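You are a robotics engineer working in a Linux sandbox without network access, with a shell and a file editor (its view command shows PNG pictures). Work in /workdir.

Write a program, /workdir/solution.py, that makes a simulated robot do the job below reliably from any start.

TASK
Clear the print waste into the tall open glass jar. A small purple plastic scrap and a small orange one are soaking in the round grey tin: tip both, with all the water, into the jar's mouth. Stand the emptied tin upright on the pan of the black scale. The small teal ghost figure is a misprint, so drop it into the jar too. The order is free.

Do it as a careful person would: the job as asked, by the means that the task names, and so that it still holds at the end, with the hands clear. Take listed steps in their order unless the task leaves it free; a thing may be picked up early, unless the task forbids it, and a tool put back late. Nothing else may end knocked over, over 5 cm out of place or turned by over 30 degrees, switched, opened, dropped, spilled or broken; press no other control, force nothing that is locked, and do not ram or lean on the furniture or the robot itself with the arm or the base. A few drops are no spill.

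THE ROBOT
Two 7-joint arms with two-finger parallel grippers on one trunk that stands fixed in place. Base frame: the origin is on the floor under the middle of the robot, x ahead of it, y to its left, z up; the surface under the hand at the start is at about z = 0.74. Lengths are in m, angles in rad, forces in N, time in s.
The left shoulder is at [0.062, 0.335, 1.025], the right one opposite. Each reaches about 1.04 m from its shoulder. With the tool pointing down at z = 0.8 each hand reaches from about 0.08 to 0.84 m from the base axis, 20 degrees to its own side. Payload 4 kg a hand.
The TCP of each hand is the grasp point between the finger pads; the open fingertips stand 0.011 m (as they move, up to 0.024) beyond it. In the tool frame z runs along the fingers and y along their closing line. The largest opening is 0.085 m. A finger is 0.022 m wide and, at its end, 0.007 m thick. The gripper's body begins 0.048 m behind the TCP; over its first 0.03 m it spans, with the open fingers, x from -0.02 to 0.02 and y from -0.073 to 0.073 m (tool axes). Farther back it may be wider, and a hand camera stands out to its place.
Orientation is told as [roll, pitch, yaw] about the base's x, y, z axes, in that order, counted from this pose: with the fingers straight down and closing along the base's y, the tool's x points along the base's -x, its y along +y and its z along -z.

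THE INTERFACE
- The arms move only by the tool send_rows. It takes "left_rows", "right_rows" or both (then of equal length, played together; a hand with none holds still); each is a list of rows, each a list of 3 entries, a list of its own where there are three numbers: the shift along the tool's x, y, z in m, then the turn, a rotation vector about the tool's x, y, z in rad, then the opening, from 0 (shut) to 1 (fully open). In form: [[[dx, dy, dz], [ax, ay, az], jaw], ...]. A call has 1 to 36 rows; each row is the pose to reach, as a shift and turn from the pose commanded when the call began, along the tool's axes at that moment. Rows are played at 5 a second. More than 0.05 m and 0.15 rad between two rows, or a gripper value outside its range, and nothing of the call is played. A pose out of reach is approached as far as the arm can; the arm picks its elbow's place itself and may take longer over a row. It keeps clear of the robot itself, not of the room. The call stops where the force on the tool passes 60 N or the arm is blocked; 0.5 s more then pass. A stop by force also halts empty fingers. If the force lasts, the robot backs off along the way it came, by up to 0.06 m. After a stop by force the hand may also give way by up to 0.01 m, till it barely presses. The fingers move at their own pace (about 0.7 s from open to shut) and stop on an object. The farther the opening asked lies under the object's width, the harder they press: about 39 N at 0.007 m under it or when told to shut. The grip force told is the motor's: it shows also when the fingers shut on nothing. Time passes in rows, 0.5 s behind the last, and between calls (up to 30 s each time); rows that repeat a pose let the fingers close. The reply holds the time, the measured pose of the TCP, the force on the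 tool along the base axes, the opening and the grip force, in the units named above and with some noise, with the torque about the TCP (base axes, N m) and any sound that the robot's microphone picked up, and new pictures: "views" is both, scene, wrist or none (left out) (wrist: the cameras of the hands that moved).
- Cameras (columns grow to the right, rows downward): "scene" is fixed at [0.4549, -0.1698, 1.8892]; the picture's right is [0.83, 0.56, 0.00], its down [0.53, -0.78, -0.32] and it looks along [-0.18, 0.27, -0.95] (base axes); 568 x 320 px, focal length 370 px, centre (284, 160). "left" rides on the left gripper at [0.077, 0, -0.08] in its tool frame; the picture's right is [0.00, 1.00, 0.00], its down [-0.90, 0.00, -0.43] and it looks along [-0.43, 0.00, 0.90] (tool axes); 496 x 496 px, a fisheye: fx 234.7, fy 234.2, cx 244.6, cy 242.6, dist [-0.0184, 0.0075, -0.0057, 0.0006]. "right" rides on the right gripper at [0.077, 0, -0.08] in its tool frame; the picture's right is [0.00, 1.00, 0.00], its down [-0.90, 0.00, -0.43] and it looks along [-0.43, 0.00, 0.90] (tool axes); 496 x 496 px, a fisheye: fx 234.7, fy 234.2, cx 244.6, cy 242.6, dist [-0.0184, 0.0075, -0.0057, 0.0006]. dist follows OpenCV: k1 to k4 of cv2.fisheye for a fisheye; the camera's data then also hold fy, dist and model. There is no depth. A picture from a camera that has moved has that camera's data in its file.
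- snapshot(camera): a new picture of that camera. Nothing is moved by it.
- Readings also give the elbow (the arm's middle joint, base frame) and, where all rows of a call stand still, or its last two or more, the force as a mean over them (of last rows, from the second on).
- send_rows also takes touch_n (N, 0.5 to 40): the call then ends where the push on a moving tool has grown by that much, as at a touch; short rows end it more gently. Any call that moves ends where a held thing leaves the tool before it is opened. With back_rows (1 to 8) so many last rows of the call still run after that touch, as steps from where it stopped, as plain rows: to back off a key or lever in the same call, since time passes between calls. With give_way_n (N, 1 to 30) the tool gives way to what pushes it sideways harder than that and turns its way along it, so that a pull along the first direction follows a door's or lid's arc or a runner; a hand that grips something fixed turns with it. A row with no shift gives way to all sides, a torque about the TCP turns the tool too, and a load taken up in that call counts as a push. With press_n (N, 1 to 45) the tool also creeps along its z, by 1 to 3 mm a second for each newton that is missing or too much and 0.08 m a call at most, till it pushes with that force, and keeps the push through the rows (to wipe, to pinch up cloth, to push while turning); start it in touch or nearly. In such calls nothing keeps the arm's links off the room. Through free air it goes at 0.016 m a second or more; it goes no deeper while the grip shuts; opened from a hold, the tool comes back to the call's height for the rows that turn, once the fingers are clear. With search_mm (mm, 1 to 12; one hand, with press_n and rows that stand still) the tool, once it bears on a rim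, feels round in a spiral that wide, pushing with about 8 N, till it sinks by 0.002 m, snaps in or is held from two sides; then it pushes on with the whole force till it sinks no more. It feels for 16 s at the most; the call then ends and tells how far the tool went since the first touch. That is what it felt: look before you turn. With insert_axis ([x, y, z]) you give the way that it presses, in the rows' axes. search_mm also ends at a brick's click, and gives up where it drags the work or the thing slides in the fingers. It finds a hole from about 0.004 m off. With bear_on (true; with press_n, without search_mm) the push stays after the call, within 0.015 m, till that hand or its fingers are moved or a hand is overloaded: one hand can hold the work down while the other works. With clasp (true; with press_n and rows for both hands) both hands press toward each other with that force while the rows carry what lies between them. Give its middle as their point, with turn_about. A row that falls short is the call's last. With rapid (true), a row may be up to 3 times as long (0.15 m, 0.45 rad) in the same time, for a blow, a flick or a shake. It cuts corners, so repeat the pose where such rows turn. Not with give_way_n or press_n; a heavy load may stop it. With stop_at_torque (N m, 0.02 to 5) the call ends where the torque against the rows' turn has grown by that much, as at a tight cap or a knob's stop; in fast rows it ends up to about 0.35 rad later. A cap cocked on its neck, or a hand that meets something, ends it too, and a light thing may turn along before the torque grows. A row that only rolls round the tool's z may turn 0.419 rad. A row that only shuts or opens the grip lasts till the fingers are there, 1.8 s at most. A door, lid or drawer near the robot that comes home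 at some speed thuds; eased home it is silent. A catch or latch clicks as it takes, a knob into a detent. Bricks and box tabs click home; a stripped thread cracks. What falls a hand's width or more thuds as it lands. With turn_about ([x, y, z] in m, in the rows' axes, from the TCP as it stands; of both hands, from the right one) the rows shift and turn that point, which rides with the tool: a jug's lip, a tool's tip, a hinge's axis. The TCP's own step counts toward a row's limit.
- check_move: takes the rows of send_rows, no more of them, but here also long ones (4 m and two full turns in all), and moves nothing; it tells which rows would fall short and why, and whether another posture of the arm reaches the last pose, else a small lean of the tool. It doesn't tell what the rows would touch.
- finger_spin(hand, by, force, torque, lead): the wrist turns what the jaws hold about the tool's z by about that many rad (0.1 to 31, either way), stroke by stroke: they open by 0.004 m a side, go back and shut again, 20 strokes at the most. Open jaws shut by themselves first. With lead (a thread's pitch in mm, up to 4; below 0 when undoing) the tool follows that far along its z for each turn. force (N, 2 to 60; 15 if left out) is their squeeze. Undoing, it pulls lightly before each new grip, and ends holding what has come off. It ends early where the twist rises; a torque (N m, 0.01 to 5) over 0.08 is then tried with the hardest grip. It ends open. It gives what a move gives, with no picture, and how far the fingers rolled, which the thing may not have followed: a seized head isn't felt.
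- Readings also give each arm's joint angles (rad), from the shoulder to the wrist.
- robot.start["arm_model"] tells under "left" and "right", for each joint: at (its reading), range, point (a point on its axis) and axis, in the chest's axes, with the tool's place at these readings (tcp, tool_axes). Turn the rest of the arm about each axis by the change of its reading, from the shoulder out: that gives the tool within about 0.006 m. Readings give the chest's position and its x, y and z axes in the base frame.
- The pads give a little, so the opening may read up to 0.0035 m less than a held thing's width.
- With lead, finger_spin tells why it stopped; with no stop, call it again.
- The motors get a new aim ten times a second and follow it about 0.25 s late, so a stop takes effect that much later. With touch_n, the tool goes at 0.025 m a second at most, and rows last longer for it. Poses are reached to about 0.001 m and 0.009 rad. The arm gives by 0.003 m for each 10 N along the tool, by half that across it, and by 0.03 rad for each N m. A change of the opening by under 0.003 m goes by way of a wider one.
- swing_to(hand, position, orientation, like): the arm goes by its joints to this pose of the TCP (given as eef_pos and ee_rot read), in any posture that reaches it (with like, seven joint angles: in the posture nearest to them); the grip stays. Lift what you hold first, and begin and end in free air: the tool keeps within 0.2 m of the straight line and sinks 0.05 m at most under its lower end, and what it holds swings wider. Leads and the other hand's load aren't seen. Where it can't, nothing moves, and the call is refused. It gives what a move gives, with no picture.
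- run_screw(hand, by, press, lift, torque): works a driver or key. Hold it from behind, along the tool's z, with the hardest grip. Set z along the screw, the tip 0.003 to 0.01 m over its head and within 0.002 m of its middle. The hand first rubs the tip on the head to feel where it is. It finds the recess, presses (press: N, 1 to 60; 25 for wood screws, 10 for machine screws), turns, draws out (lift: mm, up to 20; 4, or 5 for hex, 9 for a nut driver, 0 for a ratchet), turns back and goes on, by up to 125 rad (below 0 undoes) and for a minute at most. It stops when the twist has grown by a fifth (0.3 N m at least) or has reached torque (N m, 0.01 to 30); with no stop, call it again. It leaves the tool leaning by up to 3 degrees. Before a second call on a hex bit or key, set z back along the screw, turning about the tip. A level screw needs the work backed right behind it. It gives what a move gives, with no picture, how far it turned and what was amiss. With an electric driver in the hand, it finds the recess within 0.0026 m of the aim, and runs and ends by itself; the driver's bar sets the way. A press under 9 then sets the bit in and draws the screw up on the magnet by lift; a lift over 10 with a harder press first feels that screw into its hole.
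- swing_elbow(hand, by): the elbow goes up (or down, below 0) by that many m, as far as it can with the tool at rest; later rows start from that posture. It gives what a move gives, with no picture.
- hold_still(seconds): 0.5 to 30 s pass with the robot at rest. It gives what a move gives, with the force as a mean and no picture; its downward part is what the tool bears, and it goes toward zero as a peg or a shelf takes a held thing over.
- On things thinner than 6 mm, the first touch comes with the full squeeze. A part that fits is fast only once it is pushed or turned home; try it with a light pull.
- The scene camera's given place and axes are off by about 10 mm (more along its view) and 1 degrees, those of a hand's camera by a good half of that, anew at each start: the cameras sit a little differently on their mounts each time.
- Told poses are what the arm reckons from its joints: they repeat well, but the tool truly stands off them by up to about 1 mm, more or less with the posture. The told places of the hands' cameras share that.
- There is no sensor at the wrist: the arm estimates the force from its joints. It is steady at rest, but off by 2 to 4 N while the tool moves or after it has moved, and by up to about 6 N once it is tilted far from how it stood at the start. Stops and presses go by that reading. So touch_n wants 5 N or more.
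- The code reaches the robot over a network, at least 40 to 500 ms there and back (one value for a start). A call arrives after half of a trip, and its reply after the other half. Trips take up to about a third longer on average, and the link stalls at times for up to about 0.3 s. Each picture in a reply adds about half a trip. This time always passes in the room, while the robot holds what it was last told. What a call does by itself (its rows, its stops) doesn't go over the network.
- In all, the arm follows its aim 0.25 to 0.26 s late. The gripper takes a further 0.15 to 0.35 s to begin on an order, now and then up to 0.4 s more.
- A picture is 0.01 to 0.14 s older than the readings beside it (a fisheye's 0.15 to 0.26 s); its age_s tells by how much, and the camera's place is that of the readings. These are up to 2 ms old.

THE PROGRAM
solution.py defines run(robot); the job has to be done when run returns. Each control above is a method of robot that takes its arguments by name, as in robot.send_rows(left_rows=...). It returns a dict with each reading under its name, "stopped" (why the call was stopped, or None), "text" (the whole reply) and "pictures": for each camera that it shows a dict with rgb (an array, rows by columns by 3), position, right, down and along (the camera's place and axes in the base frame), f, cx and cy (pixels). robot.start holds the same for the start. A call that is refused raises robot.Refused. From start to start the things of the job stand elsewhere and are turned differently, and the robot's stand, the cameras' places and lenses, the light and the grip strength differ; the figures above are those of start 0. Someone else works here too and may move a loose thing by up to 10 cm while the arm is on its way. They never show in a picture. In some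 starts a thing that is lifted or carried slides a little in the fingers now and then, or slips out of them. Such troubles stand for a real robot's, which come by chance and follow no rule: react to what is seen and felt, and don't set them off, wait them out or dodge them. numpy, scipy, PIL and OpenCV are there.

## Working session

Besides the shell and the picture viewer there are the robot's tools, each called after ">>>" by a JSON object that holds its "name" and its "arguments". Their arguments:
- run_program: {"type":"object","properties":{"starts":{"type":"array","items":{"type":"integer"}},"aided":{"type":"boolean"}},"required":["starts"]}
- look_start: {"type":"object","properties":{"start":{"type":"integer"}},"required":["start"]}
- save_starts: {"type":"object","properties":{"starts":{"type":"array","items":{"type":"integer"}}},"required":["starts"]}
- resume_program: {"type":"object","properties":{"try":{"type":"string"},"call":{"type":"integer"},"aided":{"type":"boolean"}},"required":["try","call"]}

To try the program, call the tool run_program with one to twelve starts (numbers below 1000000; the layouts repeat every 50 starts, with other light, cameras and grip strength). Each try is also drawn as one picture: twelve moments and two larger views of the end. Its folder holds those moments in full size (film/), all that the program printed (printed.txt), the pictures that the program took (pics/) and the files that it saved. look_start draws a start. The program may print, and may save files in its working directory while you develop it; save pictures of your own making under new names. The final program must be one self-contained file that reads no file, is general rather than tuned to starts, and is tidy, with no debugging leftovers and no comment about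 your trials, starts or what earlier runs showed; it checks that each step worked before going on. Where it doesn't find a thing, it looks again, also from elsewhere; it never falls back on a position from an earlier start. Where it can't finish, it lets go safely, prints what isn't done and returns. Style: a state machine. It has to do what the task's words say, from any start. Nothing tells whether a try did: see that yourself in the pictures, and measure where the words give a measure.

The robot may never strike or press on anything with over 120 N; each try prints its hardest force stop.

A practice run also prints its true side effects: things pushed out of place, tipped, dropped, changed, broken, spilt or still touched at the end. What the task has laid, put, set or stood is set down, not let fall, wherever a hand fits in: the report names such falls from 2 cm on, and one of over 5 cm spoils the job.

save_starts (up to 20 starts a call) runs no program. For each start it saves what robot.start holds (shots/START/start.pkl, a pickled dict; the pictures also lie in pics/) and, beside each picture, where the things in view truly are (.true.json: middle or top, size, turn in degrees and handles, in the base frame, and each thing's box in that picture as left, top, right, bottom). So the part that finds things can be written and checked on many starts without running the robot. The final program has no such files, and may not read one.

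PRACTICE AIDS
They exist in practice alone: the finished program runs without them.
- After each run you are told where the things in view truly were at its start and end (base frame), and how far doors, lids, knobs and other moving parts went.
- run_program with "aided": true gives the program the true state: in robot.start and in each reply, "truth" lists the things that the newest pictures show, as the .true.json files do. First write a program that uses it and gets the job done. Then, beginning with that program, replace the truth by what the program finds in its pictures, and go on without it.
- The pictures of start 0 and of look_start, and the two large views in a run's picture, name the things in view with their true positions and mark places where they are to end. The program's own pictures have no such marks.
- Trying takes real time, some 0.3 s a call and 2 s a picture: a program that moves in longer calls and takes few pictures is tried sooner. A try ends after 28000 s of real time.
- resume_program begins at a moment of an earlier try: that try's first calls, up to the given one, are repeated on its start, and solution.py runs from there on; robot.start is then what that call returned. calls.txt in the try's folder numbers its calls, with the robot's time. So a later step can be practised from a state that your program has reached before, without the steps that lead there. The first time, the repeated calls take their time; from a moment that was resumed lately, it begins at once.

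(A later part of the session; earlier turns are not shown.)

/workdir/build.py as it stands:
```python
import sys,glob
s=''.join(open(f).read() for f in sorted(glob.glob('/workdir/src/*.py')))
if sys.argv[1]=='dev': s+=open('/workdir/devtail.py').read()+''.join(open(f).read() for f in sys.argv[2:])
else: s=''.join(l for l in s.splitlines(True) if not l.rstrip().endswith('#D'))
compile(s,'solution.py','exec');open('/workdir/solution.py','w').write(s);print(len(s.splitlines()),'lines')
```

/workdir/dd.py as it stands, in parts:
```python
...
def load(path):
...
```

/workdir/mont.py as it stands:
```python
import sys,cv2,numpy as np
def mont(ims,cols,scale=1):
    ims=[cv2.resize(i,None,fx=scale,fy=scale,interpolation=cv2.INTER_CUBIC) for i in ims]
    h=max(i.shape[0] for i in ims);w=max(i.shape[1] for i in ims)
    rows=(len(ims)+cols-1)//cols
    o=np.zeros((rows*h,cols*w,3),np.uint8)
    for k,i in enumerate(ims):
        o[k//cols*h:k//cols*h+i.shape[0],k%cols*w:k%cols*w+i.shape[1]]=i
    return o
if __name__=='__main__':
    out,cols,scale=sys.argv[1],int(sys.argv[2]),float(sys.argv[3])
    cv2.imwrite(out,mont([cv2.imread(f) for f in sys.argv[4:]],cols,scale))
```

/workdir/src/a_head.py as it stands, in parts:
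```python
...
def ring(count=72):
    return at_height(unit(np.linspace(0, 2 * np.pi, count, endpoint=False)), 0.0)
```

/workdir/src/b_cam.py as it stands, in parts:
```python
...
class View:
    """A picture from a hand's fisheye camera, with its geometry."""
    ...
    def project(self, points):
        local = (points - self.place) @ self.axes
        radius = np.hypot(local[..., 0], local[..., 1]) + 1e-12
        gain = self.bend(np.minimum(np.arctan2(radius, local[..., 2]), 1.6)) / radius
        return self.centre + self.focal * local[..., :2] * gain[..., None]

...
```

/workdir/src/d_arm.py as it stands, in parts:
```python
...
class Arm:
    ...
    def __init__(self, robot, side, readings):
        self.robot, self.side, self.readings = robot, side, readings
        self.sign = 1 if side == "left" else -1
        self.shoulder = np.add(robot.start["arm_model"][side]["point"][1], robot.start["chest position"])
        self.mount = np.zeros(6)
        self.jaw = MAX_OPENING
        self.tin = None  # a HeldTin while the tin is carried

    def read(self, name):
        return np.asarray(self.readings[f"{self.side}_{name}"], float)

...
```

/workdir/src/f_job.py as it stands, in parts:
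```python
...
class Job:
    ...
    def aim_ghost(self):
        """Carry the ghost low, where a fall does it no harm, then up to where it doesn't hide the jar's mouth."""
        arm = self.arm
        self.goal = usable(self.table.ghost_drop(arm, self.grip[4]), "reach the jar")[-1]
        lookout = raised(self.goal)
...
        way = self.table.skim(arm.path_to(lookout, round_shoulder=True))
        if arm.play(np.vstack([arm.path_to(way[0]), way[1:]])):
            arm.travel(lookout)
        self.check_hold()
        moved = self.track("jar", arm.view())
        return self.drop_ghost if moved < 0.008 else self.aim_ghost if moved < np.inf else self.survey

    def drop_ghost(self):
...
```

>>> {"name": "run_program", "arguments": {"starts": [35,36,37,38,39,40,41,42,43,44]}}

```text
start 35: the program ran to its end; ended at 209 s after 82 calls; force stops 0; side effects: none; picture: runs/031_start35/film.png
truly, at the start (base frame, m): broken-off print support middle [0.48, -0.05, 0.759], turned -90.0 degrees; glass storage jar middle [0.403, 0.186, 0.822], turned -116.0 degrees; scrap tin middle [0.48, -0.05, 0.765], turned -90.0 degrees; postal scale pan top [0.768, 0.2, 0.758], turned -90.0 degrees; small ghost figurine middle [0.582, -0.343, 0.769], turned 69.0 degrees; lid middle [0.49, 0.32, 0.753], turned -90.0 degrees
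truly, at the end (base frame, m): glass storage jar middle [0.403, 0.186, 0.822], turned -116.0 degrees; scrap tin middle [0.766, 0.203, 0.783], turned -10.0 degrees; postal scale pan top [0.768, 0.2, 0.758], turned -90.0 degrees; small ghost figurine middle [0.395, 0.189, 0.779], turned 83.0 degrees; heart box lid middle [0.421, 0.831, 0.786], turned -90.0 degrees
truly, parts that move: right dust flap of the brown mailer box turns from 0 (shut) to 200 (open) degrees: 96 at the start, 96 to 96 on the way, 96 at the end; right dust flap of the large white mailer box turns from 0 (shut) to 200 (open) degrees: 125 at the start, 125 to 125 on the way, 125 at the end; postal scale tare button slides from 0 (shut) to 2 (open) mm: -0 at the start, -0 to -0 on the way, -0 at the end; tuck of the brown mailer box turns from 0 (shut) to 90 (open) degrees: 78 at the start, 78 to 78 on the way, 78 at the end; lid of the brown mailer box turns from 0 (shut) to 205 (open) degrees: 104 at the start, 104 to 104 on the way, 104 at the end; power key of the postal scale slides from 0 (shut) to 2 (open) mm: -0 at the start, -0 to -0 on the way, -0 at the end; print key of the label printer slides from 0 (shut) to 2 (open) mm: -0 at the start, -0 to -0 on the way, -0 at the end; power key of the label printer slides from 0 (shut) to 2 (open) mm: -0 at the start, -0 to -0 on the way, -0 at the end
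Done.

start 36: the program ran to its end; ended at 205 s after 80 calls; force stops 0; side effects: none; picture: runs/031_start36/film.png
truly, at the start (base frame, m): broken-off print support middle [0.43, 0.0, 0.759], turned -90.0 degrees; glass storage jar middle [0.402, 0.18, 0.822], turned -18.0 degrees; scrap tin middle [0.43, 0.0, 0.765], turned -90.0 degrees; postal scale pan top [0.718, 0.25, 0.758], turned -90.0 degrees; small ghost figurine middle [0.403, -0.152, 0.769], turned -167.0 degrees; lid middle [0.44, 0.37, 0.753], turned -90.0 degrees
truly, at the end (base frame, m): glass storage jar middle [0.402, 0.18, 0.822], turned -18.0 degrees; broken-off print support middle [0.433, 0.181, 0.75], turned -17.0 degrees; scrap tin middle [0.719, 0.253, 0.783], turned 10.0 degrees; postal scale pan top [0.718, 0.25, 0.758], turned -90.0 degrees; small ghost figurine middle [0.384, 0.184, 0.774], turned -130.0 degrees; right dust flap of the large white mailer box middle [0.637, 0.573, 0.844], turned to 125.0 degrees (shut 0.0, open 200.0); lid middle [0.44, 0.37, 0.753], turned -90.0 degrees
truly, parts that move: right dust flap of the brown mailer box turns from 0 (shut) to 200 (open) degrees: 96 at the start, 96 to 96 on the way, 96 at the end; postal scale tare button slides from 0 (shut) to 2 (open) mm: -0 at the start, -0 to -0 on the way, -0 at the end; power key of the postal scale slides from 0 (shut) to 2 (open) mm: -0 at the start, -0 to -0 on the way, -0 at the end; right dust flap of the large white mailer box turns from 0 (shut) to 200 (open) degrees: 125 at the start, 125 to 125 on the way, 125 at the end; print key of the label printer slides from 0 (shut) to 2 (open) mm: -0 at the start, -0 to -0 on the way, -0 at the end; key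 of the turntable slides from 0 (shut) to 2 (open) mm: -0 at the start, -0 to -0 on the way, -0 at the end; power key of the label printer slides from 0 (shut) to 2 (open) mm: -0 at the start, -0 to -0 on the way, -0 at the end; tuck of the brown mailer box turns from 0 (shut) to 90 (open) degrees: 78 at the start, 78 to 78 on the way, 78 at the end
Done.

start 37: the program ran to its end; ended at 193 s after 80 calls; force stops 0; side effects: none; picture: runs/031_start37/film.png
truly, at the start (base frame, m): broken-off print support middle [0.43, -0.1, 0.759], turned -90.0 degrees; glass storage jar middle [0.412, 0.133, 0.822], turned 29.0 degrees; scrap tin middle [0.43, -0.1, 0.765], turned -90.0 degrees; postal scale pan top [0.718, 0.15, 0.758], turned -90.0 degrees; small ghost figurine middle [0.442, -0.412, 0.769], turned 24.0 degrees
truly, at the end (base frame, m): broken-off print support middle [0.387, 0.154, 0.75], turned -35.0 degrees; glass storage jar middle [0.412, 0.133, 0.822], turned 29.0 degrees; scrap tin middle [0.717, 0.15, 0.783], turned -26.0 degrees; postal scale pan top [0.718, 0.15, 0.758], turned -90.0 degrees; small ghost figurine middle [0.426, 0.131, 0.761], turned 56.0 degrees; heart box lid middle [0.371, 0.781, 0.786], turned -90.0 degrees; heart box middle [0.371, 0.781, 0.761], turned -90.0 degrees; tuck of the large white mailer box middle [0.578, 0.65, 0.806], turned to 86.0 degrees (shut 0.0, open 90.0); lid of the large white mailer box middle [0.622, 0.61, 0.817], turned to 192.4 degrees (shut 0.0, open 205.0); right dust flap of the large white mailer box middle [0.637, 0.473, 0.844], turned to 125.0 degrees (shut 0.0, open 200.0)
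truly, parts that move: right dust flap of the brown mailer box turns from 0 (shut) to 200 (open) degrees: 96 at the start, 96 to 96 on the way, 96 at the end; right dust flap of the large white mailer box turns from 0 (shut) to 200 (open) degrees: 125 at the start, 125 to 125 on the way, 125 at the end; tuck of the brown mailer box turns from 0 (shut) to 90 (open) degrees: 78 at the start, 78 to 78 on the way, 78 at the end; lid of the brown mailer box turns from 0 (shut) to 205 (open) degrees: 104 at the start, 104 to 104 on the way, 104 at the end; power key of the postal scale slides from 0 (shut) to 2 (open) mm: -0 at the start, -0 to -0 on the way, -0 at the end; postal scale tare button slides from 0 (shut) to 2 (open) mm: -0 at the start, -0 to -0 on the way, -0 at the end; tuck of the large white mailer box turns from 0 (shut) to 90 (open) degrees: 86 at the start, 86 to 86 on the way, 86 at the end; lid of the large white mailer box turns from 0 (shut) to 205 (open) degrees: 192.4 at the start, 192.4 to 192.4 on the way, 192.4 at the end
Done.

start 38: the program ran to its end; ended at 274 s after 106 calls; force stops 0; side effects: none; picture: runs/031_start38/film.png
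truly, at the start (base frame, m): broken-off print support middle [0.48, -0.05, 0.759], turned -90.0 degrees; glass storage jar middle [0.555, 0.102, 0.822], turned 169.0 degrees; scrap tin middle [0.48, -0.05, 0.765], turned -90.0 degrees; postal scale pan top [0.768, 0.2, 0.758], turned -90.0 degrees; small ghost figurine middle [0.584, -0.339, 0.769], turned 163.0 degrees; lid middle [0.49, 0.32, 0.753], turned -90.0 degrees
truly, at the end (base frame, m): glass storage jar middle [0.555, 0.102, 0.822], turned 169.0 degrees; scrap tin middle [0.768, 0.206, 0.783], turned -158.0 degrees; postal scale pan top [0.768, 0.2, 0.758], turned -90.0 degrees; small ghost figurine middle [0.541, 0.093, 0.761], turned -10.0 degrees; heart box lid middle [0.421, 0.831, 0.786], turned -90.0 degrees
truly, parts that move: power key of the postal scale slides from 0 (shut) to 2 (open) mm: -0 at the start, -0 to -0 on the way, -0 at the end; right dust flap of the brown mailer box turns from 0 (shut) to 200 (open) degrees: 96 at the start, 96 to 96 on the way, 96 at the end; postal scale tare button slides from 0 (shut) to 2 (open) mm: -0 at the start, -0 to -0 on the way, -0 at the end; right dust flap of the large white mailer box turns from 0 (shut) to 200 (open) degrees: 125 at the start, 125 to 125 on the way, 125 at the end; tuck of the brown mailer box turns from 0 (shut) to 90 (open) degrees: 78 at the start, 78 to 78 on the way, 78 at the end; print key of the label printer slides from 0 (shut) to 2 (open) mm: -0 at the start, -0 to -0 on the way, -0 at the end; lid of the brown mailer box turns from 0 (shut) to 205 (open) degrees: 104 at the start, 104 to 104 on the way, 104 at the end; left dust flap of the brown mailer box turns from 0 (shut) to 200 (open) degrees: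 100 at the start, 100 to 100 on the way, 100 at the end
grip_tin: the held thing slipped out of the fingers
Done.

start 39: the program ran to its end; ended at 244 s after 89 calls; force stops 0; side effects: none; picture: runs/031_start39/film.png
truly, at the start (base frame, m): broken-off print support middle [0.48, -0.1, 0.759], turned -90.0 degrees; glass storage jar middle [0.448, 0.136, 0.822], turned -108.0 degrees; scrap tin middle [0.48, -0.1, 0.765], turned -90.0 degrees; postal scale pan top [0.768, 0.15, 0.758], turned -90.0 degrees; small ghost figurine middle [0.429, -0.359, 0.769], turned -132.0 degrees
truly, at the end (base frame, m): glass storage jar middle [0.448, 0.136, 0.822], turned -108.0 degrees; scrap tin middle [0.77, 0.152, 0.783], turned -17.0 degrees; postal scale pan top [0.768, 0.15, 0.758], turned -90.0 degrees; small ghost figurine middle [0.448, 0.119, 0.761], turned 3.0 degrees; heart box lid middle [0.421, 0.781, 0.786], turned -90.0 degrees; heart box middle [0.421, 0.781, 0.761], turned -90.0 degrees
truly, parts that move: right dust flap of the brown mailer box turns from 0 (shut) to 200 (open) degrees: 96 at the start, 96 to 96 on the way, 96 at the end; right dust flap of the large white mailer box turns from 0 (shut) to 200 (open) degrees: 125 at the start, 125 to 125 on the way, 125 at the end; tuck of the brown mailer box turns from 0 (shut) to 90 (open) degrees: 78 at the start, 78 to 78 on the way, 78 at the end; lid of the brown mailer box turns from 0 (shut) to 205 (open) degrees: 104 at the start, 104 to 104 on the way, 104 at the end; power key of the postal scale slides from 0 (shut) to 2 (open) mm: -0 at the start, -0 to -0 on the way, -0 at the end; postal scale tare button slides from 0 (shut) to 2 (open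) mm: -0 at the start, -0 to -0 on the way, -0 at the end; print key of the label printer slides from 0 (shut) to 2 (open) mm: -0 at the start, -0 to -0 on the way, -0 at the end; power key of the label printer slides from 0 (shut) to 2 (open) mm: -0 at the start, -0 to -0 on the way, -0 at the end
Done.

start 40: the program ran to its end; ended at 187 s after 78 calls; force stops 0; side effects: none; picture: runs/031_start40/film.png
truly, at the start (base frame, m): broken-off print support middle [0.43, -0.1, 0.759], turned -90.0 degrees; glass storage jar middle [0.458, 0.118, 0.822], turned 33.0 degrees; scrap tin middle [0.43, -0.1, 0.765], turned -90.0 degrees; postal scale pan top [0.718, 0.15, 0.758], turned -90.0 degrees; small ghost figurine middle [0.472, -0.237, 0.769], turned -13.0 degrees; lid middle [0.44, 0.27, 0.753], turned -90.0 degrees
truly, at the end (base frame, m): broken-off print support middle [0.488, 0.098, 0.75], turned 50.0 degrees; glass storage jar middle [0.458, 0.118, 0.822], turned 33.0 degrees; scrap tin middle [0.718, 0.151, 0.783], turned -26.0 degrees; postal scale pan top [0.718, 0.15, 0.758], turned -90.0 degrees; small ghost figurine middle [0.46, 0.134, 0.762], turned 57.0 degrees; heart box lid middle [0.371, 0.781, 0.786], turned -90.0 degrees; heart box middle [0.371, 0.781, 0.761], turned -90.0 degrees; tuck of the large white mailer box middle [0.578, 0.65, 0.806], turned to 86.0 degrees (shut 0.0, open 90.0); lid of the large white mailer box middle [0.622, 0.61, 0.817], turned to 192.4 degrees (shut 0.0, open 205.0); right dust flap of the large white mailer box middle [0.637, 0.473, 0.844], turned to 125.0 degrees (shut 0.0, open 200.0)
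truly, parts that move: power key of the postal scale slides from 0 (shut) to 2 (open) mm: -0 at the start, -0 to -0 on the way, -0 at the end; right dust flap of the brown mailer box turns from 0 (shut) to 200 (open) degrees: 96 at the start, 96 to 96 on the way, 96 at the end; right dust flap of the large white mailer box turns from 0 (shut) to 200 (open) degrees: 125 at the start, 125 to 125 on the way, 125 at the end; tuck of the brown mailer box turns from 0 (shut) to 90 (open) degrees: 78 at the start, 78 to 78 on the way, 78 at the end; lid of the brown mailer box turns from 0 (shut) to 205 (open) degrees: 104 at the start, 104 to 104 on the way, 104 at the end; postal scale tare button slides from 0 (shut) to 2 (open) mm: -0 at the start, -0 to -0 on the way, -0 at the end; tuck of the large white mailer box turns from 0 (shut) to 90 (open) degrees: 86 at the start, 86 to 86 on the way, 86 at the end; lid of the large white mailer box turns from 0 (shut) to 205 (open) degrees: 192.4 at the start, 192.4 to 192.4 on the way, 192.4 at the end
Done.

start 41: the program ran to its end; ended at 187 s after 78 calls; force stops 0; side effects: none; picture: runs/031_start41/film.png
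truly, at the start (base frame, m): broken-off print support middle [0.43, -0.05, 0.759], turned -90.0 degrees; glass storage jar middle [0.431, 0.15, 0.822], turned 66.0 degrees; scrap tin middle [0.43, -0.05, 0.765], turned -90.0 degrees; postal scale pan top [0.718, 0.2, 0.758], turned -90.0 degrees; small ghost figurine middle [0.347, -0.108, 0.769], turned -115.0 degrees; lid middle [0.44, 0.32, 0.753], turned -90.0 degrees
truly, at the end (base frame, m): broken-off print support middle [0.399, 0.164, 0.75], turned -121.0 degrees; glass storage jar middle [0.431, 0.15, 0.822], turned 66.0 degrees; scrap tin middle [0.72, 0.198, 0.783], turned 51.0 degrees; postal scale pan top [0.718, 0.2, 0.758], turned -90.0 degrees; small ghost figurine middle [0.442, 0.141, 0.761], turned 35.0 degrees; heart box lid middle [0.371, 0.831, 0.786], turned -90.0 degrees; tuck of the large white mailer box middle [0.578, 0.7, 0.806], turned to 86.0 degrees (shut 0.0, open 90.0); right dust flap of the large white mailer box middle [0.637, 0.523, 0.844], turned to 125.0 degrees (shut 0.0, open 200.0); lid of the large white mailer box middle [0.623, 0.66, 0.817], turned to 192.4 degrees (shut 0.0, open 205.0); heart box middle [0.371, 0.831, 0.761], turned -90.0 degrees
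truly, parts that move: postal scale tare button slides from 0 (shut) to 2 (open) mm: -0 at the start, -0 to -0 on the way, -0 at the end; power key of the postal scale slides from 0 (shut) to 2 (open) mm: -0 at the start, -0 to -0 on the way, -0 at the end; right dust flap of the brown mailer box turns from 0 (shut) to 200 (open) degrees: 96 at the start, 96 to 96 on the way, 96 at the end; tuck of the brown mailer box turns from 0 (shut) to 90 (open) degrees: 78 at the start, 78 to 78 on the way, 78 at the end; lid of the brown mailer box turns from 0 (shut) to 205 (open) degrees: 104 at the start, 104 to 104 on the way, 104 at the end; right dust flap of the large white mailer box turns from 0 (shut) to 200 (open) degrees: 125 at the start, 125 to 125 on the way, 125 at the end; tuck of the large white mailer box turns from 0 (shut) to 90 (open) degrees: 86 at the start, 86 to 86 on the way, 86 at the end; lid of the large white mailer box turns from 0 (shut) to 205 (open) degrees: 192.4 at the start, 192.4 to 192.4 on the way, 192.4 at the end
Done.

start 42: the program ran to its end; ended at 182 s after 78 calls; force stops 0; side effects: none; picture: runs/031_start42/film.png
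truly, at the start (base frame, m): broken-off print support middle [0.43, -0.1, 0.759], turned -90.0 degrees; glass storage jar middle [0.35, 0.068, 0.822], turned -91.0 degrees; scrap tin middle [0.43, -0.1, 0.765], turned -90.0 degrees; postal scale pan top [0.718, 0.15, 0.758], turned -90.0 degrees; small ghost figurine middle [0.474, -0.429, 0.769], turned 5.0 degrees
truly, at the end (base frame, m): broken-off print support middle [0.371, 0.042, 0.75], turned -152.0 degrees; glass storage jar middle [0.35, 0.068, 0.822], turned -91.0 degrees; scrap tin middle [0.718, 0.154, 0.783], turned 140.0 degrees; postal scale pan top [0.718, 0.15, 0.758], turned -90.0 degrees; small ghost figurine middle [0.361, 0.066, 0.761], turned 119.0 degrees; heart box lid middle [0.371, 0.781, 0.786], turned -90.0 degrees; heart box middle [0.371, 0.781, 0.761], turned -90.0 degrees; tuck of the large white mailer box middle [0.578, 0.65, 0.806], turned to 86.0 degrees (shut 0.0, open 90.0); lid of the large white mailer box middle [0.622, 0.61, 0.817], turned to 192.4 degrees (shut 0.0, open 205.0); right dust flap of the large white mailer box middle [0.637, 0.473, 0.844], turned to 125.0 degrees (shut 0.0, open 200.0)
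truly, parts that move: right dust flap of the brown mailer box turns from 0 (shut) to 200 (open) degrees: 96 at the start, 96 to 96 on the way, 96 at the end; right dust flap of the large white mailer box turns from 0 (shut) to 200 (open) degrees: 125 at the start, 125 to 125 on the way, 125 at the end; tuck of the brown mailer box turns from 0 (shut) to 90 (open) degrees: 78 at the start, 78 to 78 on the way, 78 at the end; lid of the brown mailer box turns from 0 (shut) to 205 (open) degrees: 104 at the start, 104 to 104 on the way, 104 at the end; power key of the postal scale slides from 0 (shut) to 2 (open) mm: -0 at the start, -0 to -0 on the way, -0 at the end; postal scale tare button slides from 0 (shut) to 2 (open) mm: -0 at the start, -0 to -0 on the way, -0 at the end; tuck of the large white mailer box turns from 0 (shut) to 90 (open) degrees: 86 at the start, 86 to 86 on the way, 86 at the end; lid of the large white mailer box turns from 0 (shut) to 205 (open) degrees: 192.4 at the start, 192.4 to 192.4 on the way, 192.4 at the end
Done.

start 43: the program ran to its end; ended at 209 s after 81 calls; force stops 0; side effects: none; picture: runs/031_start43/film.png
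truly, at the start (base frame, m): broken-off print support middle [0.38, -0.05, 0.759], turned -90.0 degrees; glass storage jar middle [0.347, 0.087, 0.822], turned -123.0 degrees; scrap tin middle [0.38, -0.05, 0.765], turned -90.0 degrees; postal scale pan top [0.668, 0.2, 0.758], turned -90.0 degrees; small ghost figurine middle [0.482, -0.03, 0.769], turned -41.0 degrees
truly, at the end (base frame, m): glass storage jar middle [0.347, 0.087, 0.822], turned -123.0 degrees; scrap tin middle [0.672, 0.201, 0.783], turned -80.0 degrees; postal scale pan top [0.668, 0.2, 0.758], turned -90.0 degrees; small ghost figurine middle [0.358, 0.079, 0.779], turned -23.0 degrees; right dust flap of the large white mailer box middle [0.587, 0.523, 0.844], turned to 125.0 degrees (shut 0.0, open 200.0); tuck of the large white mailer box middle [0.528, 0.7, 0.806], turned to 86.0 degrees (shut 0.0, open 90.0); lid of the large white mailer box middle [0.573, 0.66, 0.817], turned to 192.4 degrees (shut 0.0, open 205.0); heart box lid middle [0.321, 0.831, 0.786], turned -90.0 degrees; heart box middle [0.321, 0.831, 0.761], turned -90.0 degrees; key of the turntable middle [0.555, -0.5, 0.757], slid to -0.0 (shut 0.0, open 0.002)
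truly, parts that move: right dust flap of the brown mailer box turns from 0 (shut) to 200 (open) degrees: 96 at the start, 96 to 96 on the way, 96 at the end; tuck of the brown mailer box turns from 0 (shut) to 90 (open) degrees: 78 at the start, 78 to 78 on the way, 78 at the end; postal scale tare button slides from 0 (shut) to 2 (open) mm: -0 at the start, -0 to -0 on the way, -0 at the end; power key of the postal scale slides from 0 (shut) to 2 (open) mm: -0 at the start, -0 to -0 on the way, -0 at the end; lid of the brown mailer box turns from 0 (shut) to 205 (open) degrees: 104 at the start, 104 to 104 on the way, 104 at the end; right dust flap of the large white mailer box turns from 0 (shut) to 200 (open) degrees: 125 at the start, 125 to 125 on the way, 125 at the end; tuck of the large white mailer box turns from 0 (shut) to 90 (open) degrees: 86 at the start, 86 to 86 on the way, 86 at the end; lid of the large white mailer box turns from 0 (shut) to 205 (open) degrees: 192.4 at the start, 192.4 to 192.4 on the way, 192.4 at the end
Done.

start 44: the program ran to its end; ended at 264 s after 99 calls; force stops 0; side effects: none; picture: runs/031_start44/film.png
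truly, at the start (base frame, m): broken-off print support middle [0.43, -0.1, 0.759], turned -90.0 degrees; glass storage jar middle [0.489, 0.015, 0.822], turned -105.0 degrees; scrap tin middle [0.43, -0.1, 0.765], turned -90.0 degrees; postal scale pan top [0.718, 0.15, 0.758], turned -90.0 degrees; small ghost figurine middle [0.422, -0.446, 0.769], turned -156.0 degrees
truly, at the end (base frame, m): glass storage jar middle [0.489, 0.015, 0.822], turned -105.0 degrees; scrap tin middle [0.721, 0.158, 0.783], turned -170.0 degrees; postal scale pan top [0.718, 0.15, 0.758], turned -90.0 degrees; small ghost figurine middle [0.489, 0.024, 0.761], turned -28.0 degrees; heart box lid middle [0.37, 0.781, 0.786], turned -90.0 degrees; heart box middle [0.37, 0.781, 0.761], turned -90.0 degrees; tuck of the large white mailer box middle [0.578, 0.651, 0.806], turned to 86.0 degrees (shut 0.0, open 90.0); lid of the large white mailer box middle [0.622, 0.61, 0.817], turned to 192.4 degrees (shut 0.0, open 205.0); right dust flap of the large white mailer box middle [0.637, 0.473, 0.844], turned to 125.0 degrees (shut 0.0, open 200.0)
truly, parts that move: power key of the postal scale slides from 0 (shut) to 2 (open) mm: -0 at the start, -0 to -0 on the way, -0 at the end; right dust flap of the brown mailer box turns from 0 (shut) to 200 (open) degrees: 96 at the start, 96 to 96 on the way, 96 at the end; right dust flap of the large white mailer box turns from 0 (shut) to 200 (open) degrees: 125 at the start, 125 to 125 on the way, 125 at the end; tuck of the brown mailer box turns from 0 (shut) to 90 (open) degrees: 78 at the start, 78 to 78 on the way, 78 at the end; lid of the brown mailer box turns from 0 (shut) to 205 (open) degrees: 104 at the start, 104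 to 104 on the way, 104 at the end; postal scale tare button slides from 0 (shut) to 2 (open) mm: -0 at the start, -0 to -0 on the way, -0 at the end; tuck of the large white mailer box turns from 0 (shut) to 90 (open) degrees: 86 at the start, 86 to 86 on the way, 86 at the end; lid of the large white mailer box turns from 0 (shut) to 205 (open) degrees: 192.4 at the start, 192.4 to 192.4 on the way, 192.4 at the end
Done.
```

```bash
cd /workdir && cat > fin.py <<'E'
from dd import *
import json,re
def views(p):
    for f in sorted(glob.glob(p+'/pics/*.json')):
        if 'scene' in f or 'true' in f: continue
        j=json.load(open(f));j['rgb']=cv2.imread(f[:-4]+'png')[...,::-1];yield f,j
def V(j): return View(j,'left',(np.array([0,0,5.]),np.eye(3)),0.08,np.zeros(6))
def crop(v,P,R,n=250):
    q=v.project(np.array(P)+R*ring());c=q.mean(0);r=np.abs(q-c).max()
    im=cv2.getRectSubPix(v.rgb[...,::-1].copy(),(int(2*r),int(2*r)),tuple(map(float,c)))
    return cv2.resize((255*(im/255)**0.75).astype(np.uint8),(n,n),interpolation=cv2.INTER_CUBIC)
ims=[]
for a in sys.argv[2:]:
    s,jx,jy,tx,ty=a.split(',');L=list(views(f'runs/{sys.argv[1]}_start{s}'));v=V(L[-1][1])
    A=crop(v,[float(jx),float(jy),0.755],0.07);cv2.putText(A,s,(4,22),0,0.8,(0,0,255),2)
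    T=np.array([float(tx),float(ty),0.783]);w=min((V(j) for f,j in L[-6:]),key=lambda w:np.linalg.norm(w.project(T)-[245,180]))
    ims+=[A,crop(w,T,0.11)]
cv2.imwrite('v/a.png',mont(ims,6,1.0))
E
python3 fin.py 031 35,.403,.186,.766,.203 36,.402,.18,.719,.253 37,.412,.133,.717,.15 38,.555,.102,.768,.206 39,.448,.136,.77,.152 40,.458,.118,.718,.151 41,.431,.15,.72,.198 42,.35,.068,.718,.154 43,.347,.087,.672,.201 44,.489,.015,.721,.158; for s in 38 39 44; do ls runs/031_start$s/pics/*.png | wc -l; done
```

```text
35
29
33
```

View /workdir/v/a.png

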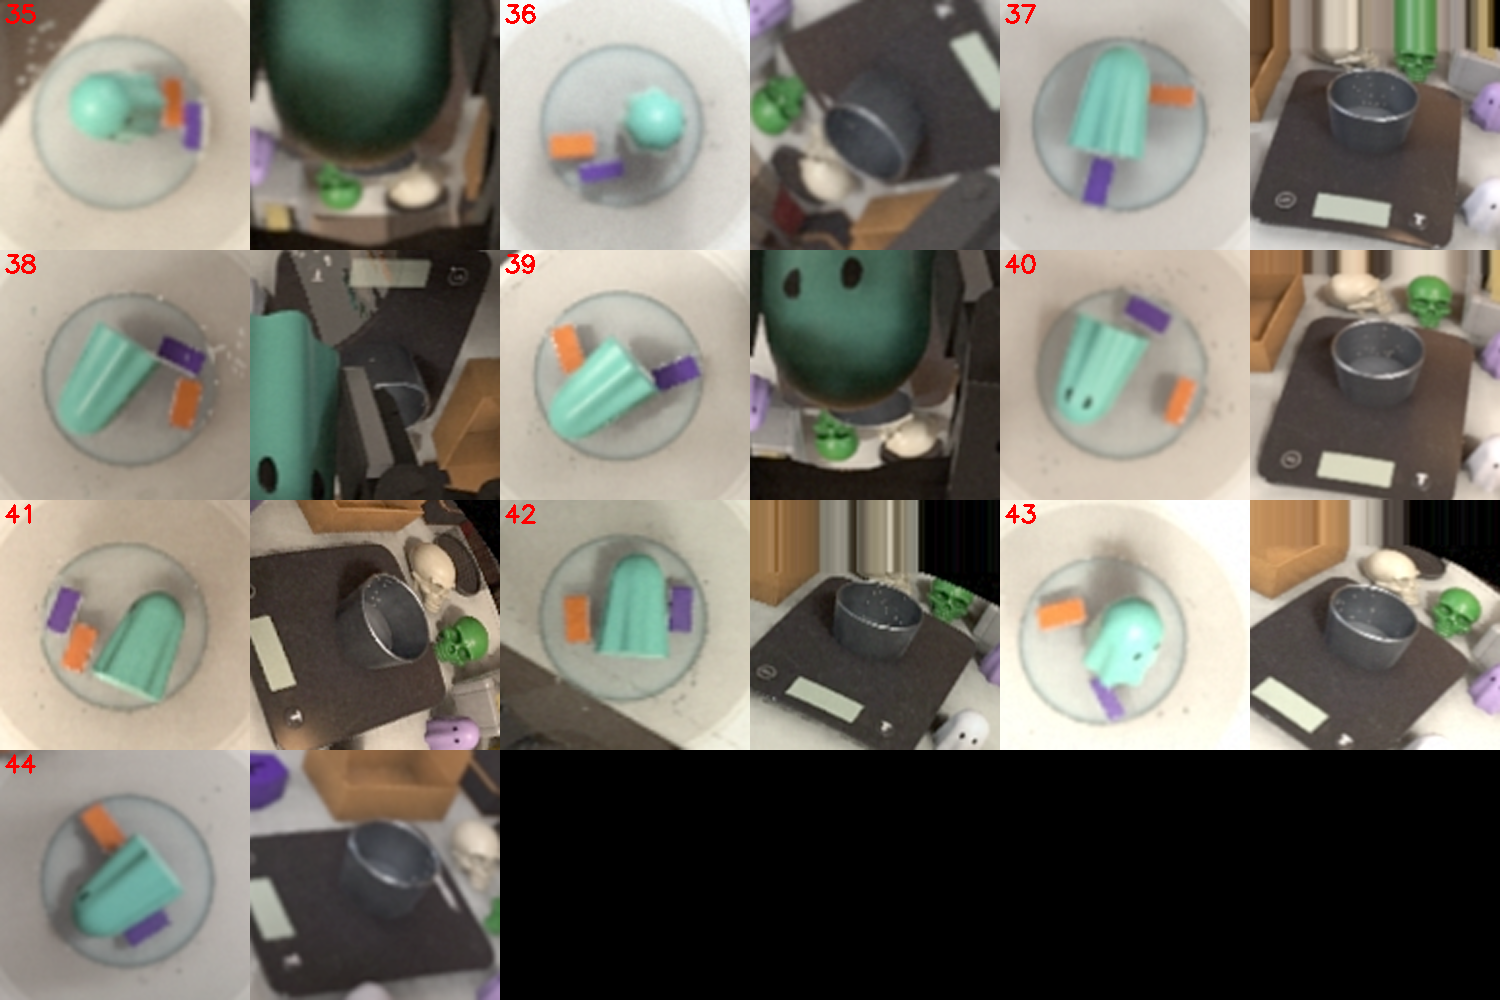

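View /workdir/runs/031_start44/film.png

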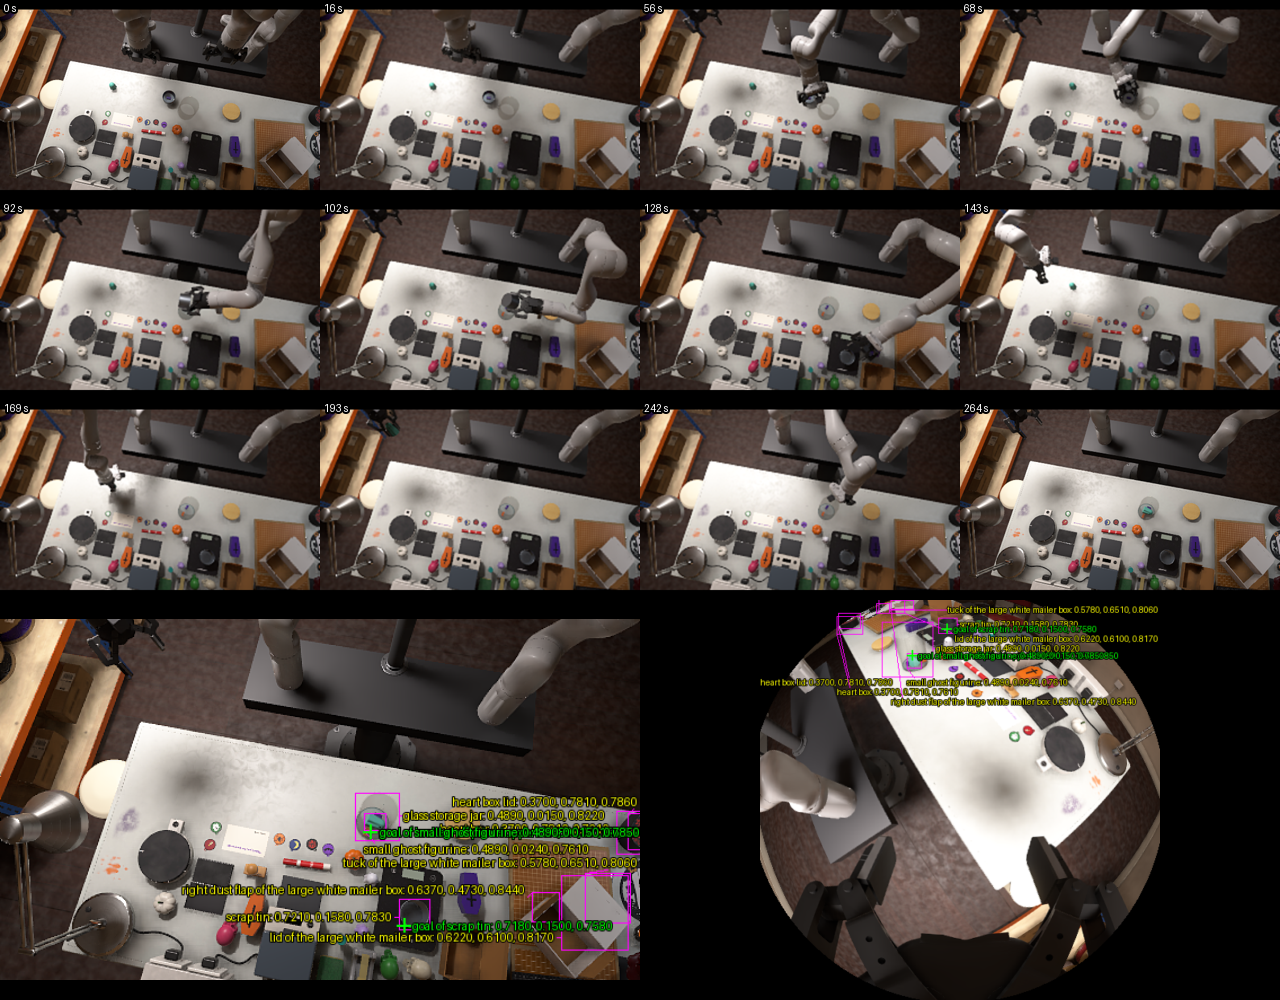

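```bash
cd /workdir && cat > t26.py <<'E'
import sys;sys.argv=sys.argv[:1]
exec(open('fin.py').read().split('ims=[]')[0])
np.set_printoptions(precision=2,suppress=True)
ims=[]
for s,idx in((44,(22,23,24,31)),(39,(9,10,11,12))):
    L=list(views(f'runs/031_start{s}'))
    print(s,[(i,f.split('/')[-1][:5],*np.round(j['position'],2).tolist()) for i,(f,j) in enumerate(L) if i>5])
    for i in idx:
        im=L[i][1]['rgb'][...,::-1].copy();cv2.putText(im,f'{s}:{i}',(5,485),0,0.7,(0,255,255),2);ims.append(im)
cv2.imwrite('v/a.png',mont(ims,4,0.75))
E
python3 t26.py
```

```text
44 [(6, '014_r', 0.62, -0.22, 1.1), (7, '016_r', 0.5, -0.26, 1.12), (8, '022_l', 0.43, -0.1, 1.08), (9, '026_l', 0.39, -0.13, 0.93), (10, '030_l', 0.43, -0.1, 0.88), (11, '034_l', 0.43, -0.1, 1.08), (12, '036_l', 0.49, 0.03, 1.07), (13, '040_l', 0.49, 0.1, 0.96), (14, '043_l', 0.49, 0.1, 0.96), (15, '046_l', 0.49, 0.1, 0.89), (16, '048_l', 0.49, 0.1, 0.89), (17, '053_l', 0.59, 0.26, 1.07), (18, '063_l', 0.72, 0.16, 1.07), (19, '066_l', 0.49, 0.02, 1.07), (20, '070_r', 0.42, -0.45, 1.07), (21, '073_r', 0.38, -0.38, 0.92), (22, '076_r', 0.38, -0.38, 0.85), (23, '095_r', 0.41, 0.03, 1.06), (24, '100_l', 0.45, 0.2, 1.14), (25, '102_l', 0.58, 0.26, 1.1), (26, '104_l', 0.46, 0.3, 1.12), (27, '108_r', 0.45, -0.12, 1.14), (28, '110_r', 0.58, -0.18, 1.1), (29, '113_r', 0.45, -0.22, 1.12), (30, '116_r', 0.5, 0.0, 1.05), (31, '124_r', 0.49, 0.02, 1.08)]
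39 [(6, '014_r', 0.62, -0.22, 1.1), (7, '016_r', 0.5, -0.26, 1.12), (8, '021_l', 0.48, -0.1, 1.08), (9, '025_l', 0.49, -0.06, 0.93), (10, '029_l', 0.48, -0.1, 0.88), (11, '033_l', 0.48, -0.1, 1.08), (12, '036_l', 0.44, 0.13, 1.07), (13, '040_l', 0.38, 0.09, 0.96), (14, '043_l', 0.38, 0.08, 0.96), (15, '046_l', 0.38, 0.08, 0.89), (16, '049_l', 0.38, 0.08, 0.89), (17, '053_l', 0.64, 0.26, 1.07), (18, '063_l', 0.77, 0.15, 1.08), (19, '066_l', 0.45, 0.14, 1.08), (20, '071_l', 0.43, -0.36, 1.08), (21, '074_l', 0.43, -0.36, 0.93), (22, '078_l', 0.43, -0.36, 1.08), (23, '083_r', 0.47, -0.43, 1.07), (24, '087_r', 0.43, -0.36, 0.92), (25, '089_r', 0.43, -0.36, 0.85), (26, '106_r', 0.37, 0.14, 1.05), (27, '113_r', 0.45, 0.14, 1.08)]
```

View /workdir/v/a.png

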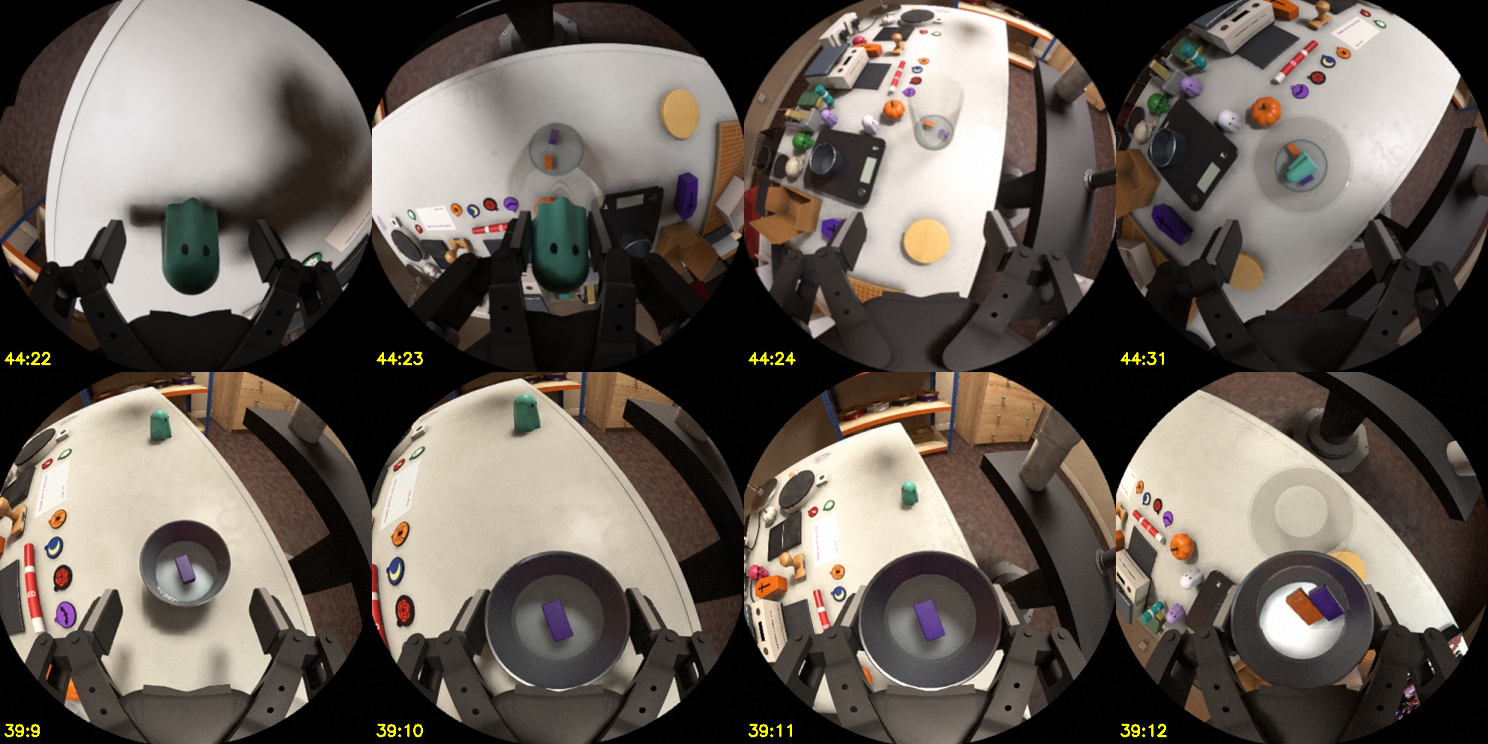

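```bash
cd /workdir && cp solution.py solution_v1.txt && python3 - <<'E'
def sub(f,a,b):
    s=open(f).read();assert s.count(a)==1,(f,a,s.count(a));open(f,'w').write(s.replace(a,b))
f='src/f_job.py'
sub(f,'''        """Carry the ghost low, where a fall does it no harm, then up to where it doesn't hide the jar's mouth."""
''','''        """Carry the brittle ghost low, then up over the jar. A retry looks from farther back, where it hides less."""
''')
sub(f,'''        return self.drop_ghost if moved < 0.008 else self.aim_ghost if moved < np.inf else self.survey
''','''        if moved == np.inf and is_retry:
            return self.survey
        return self.drop_ghost if moved < 0.008 else self.aim_ghost
''')
E
python3 build.py final && awk 'length>120' solution.py | wc -l; md5sum solution.py; sed -n '/def aim_ghost/,/def drop_ghost/p' solution.py
```

```text
1153 lines
0
c15a03277c594e886c5ed34ff5349d8d  solution.py
    def aim_ghost(self):
        """Carry the brittle ghost low, then up over the jar. A retry looks from farther back, where it hides less."""
        arm = self.arm
        self.goal = usable(self.table.ghost_drop(arm, self.grip[4]), "reach the jar")[-1]
        lookout = raised(self.goal)
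        is_retry = self.visits[self.aim_ghost] > 1
        lookout[:2] -= (0.22 * max(lookout[4], 0.0) + 0.06 * is_retry) * unit(lookout[3])
        way = self.table.skim(arm.path_to(lookout, round_shoulder=True))
        if arm.play(np.vstack([arm.path_to(way[0]), way[1:]])):
            arm.travel(lookout)
        self.check_hold()
        moved = self.track("jar", arm.view())
        if moved == np.inf and is_retry:
            return self.survey
        return self.drop_ghost if moved < 0.008 else self.aim_ghost

    def drop_ghost(self):
```

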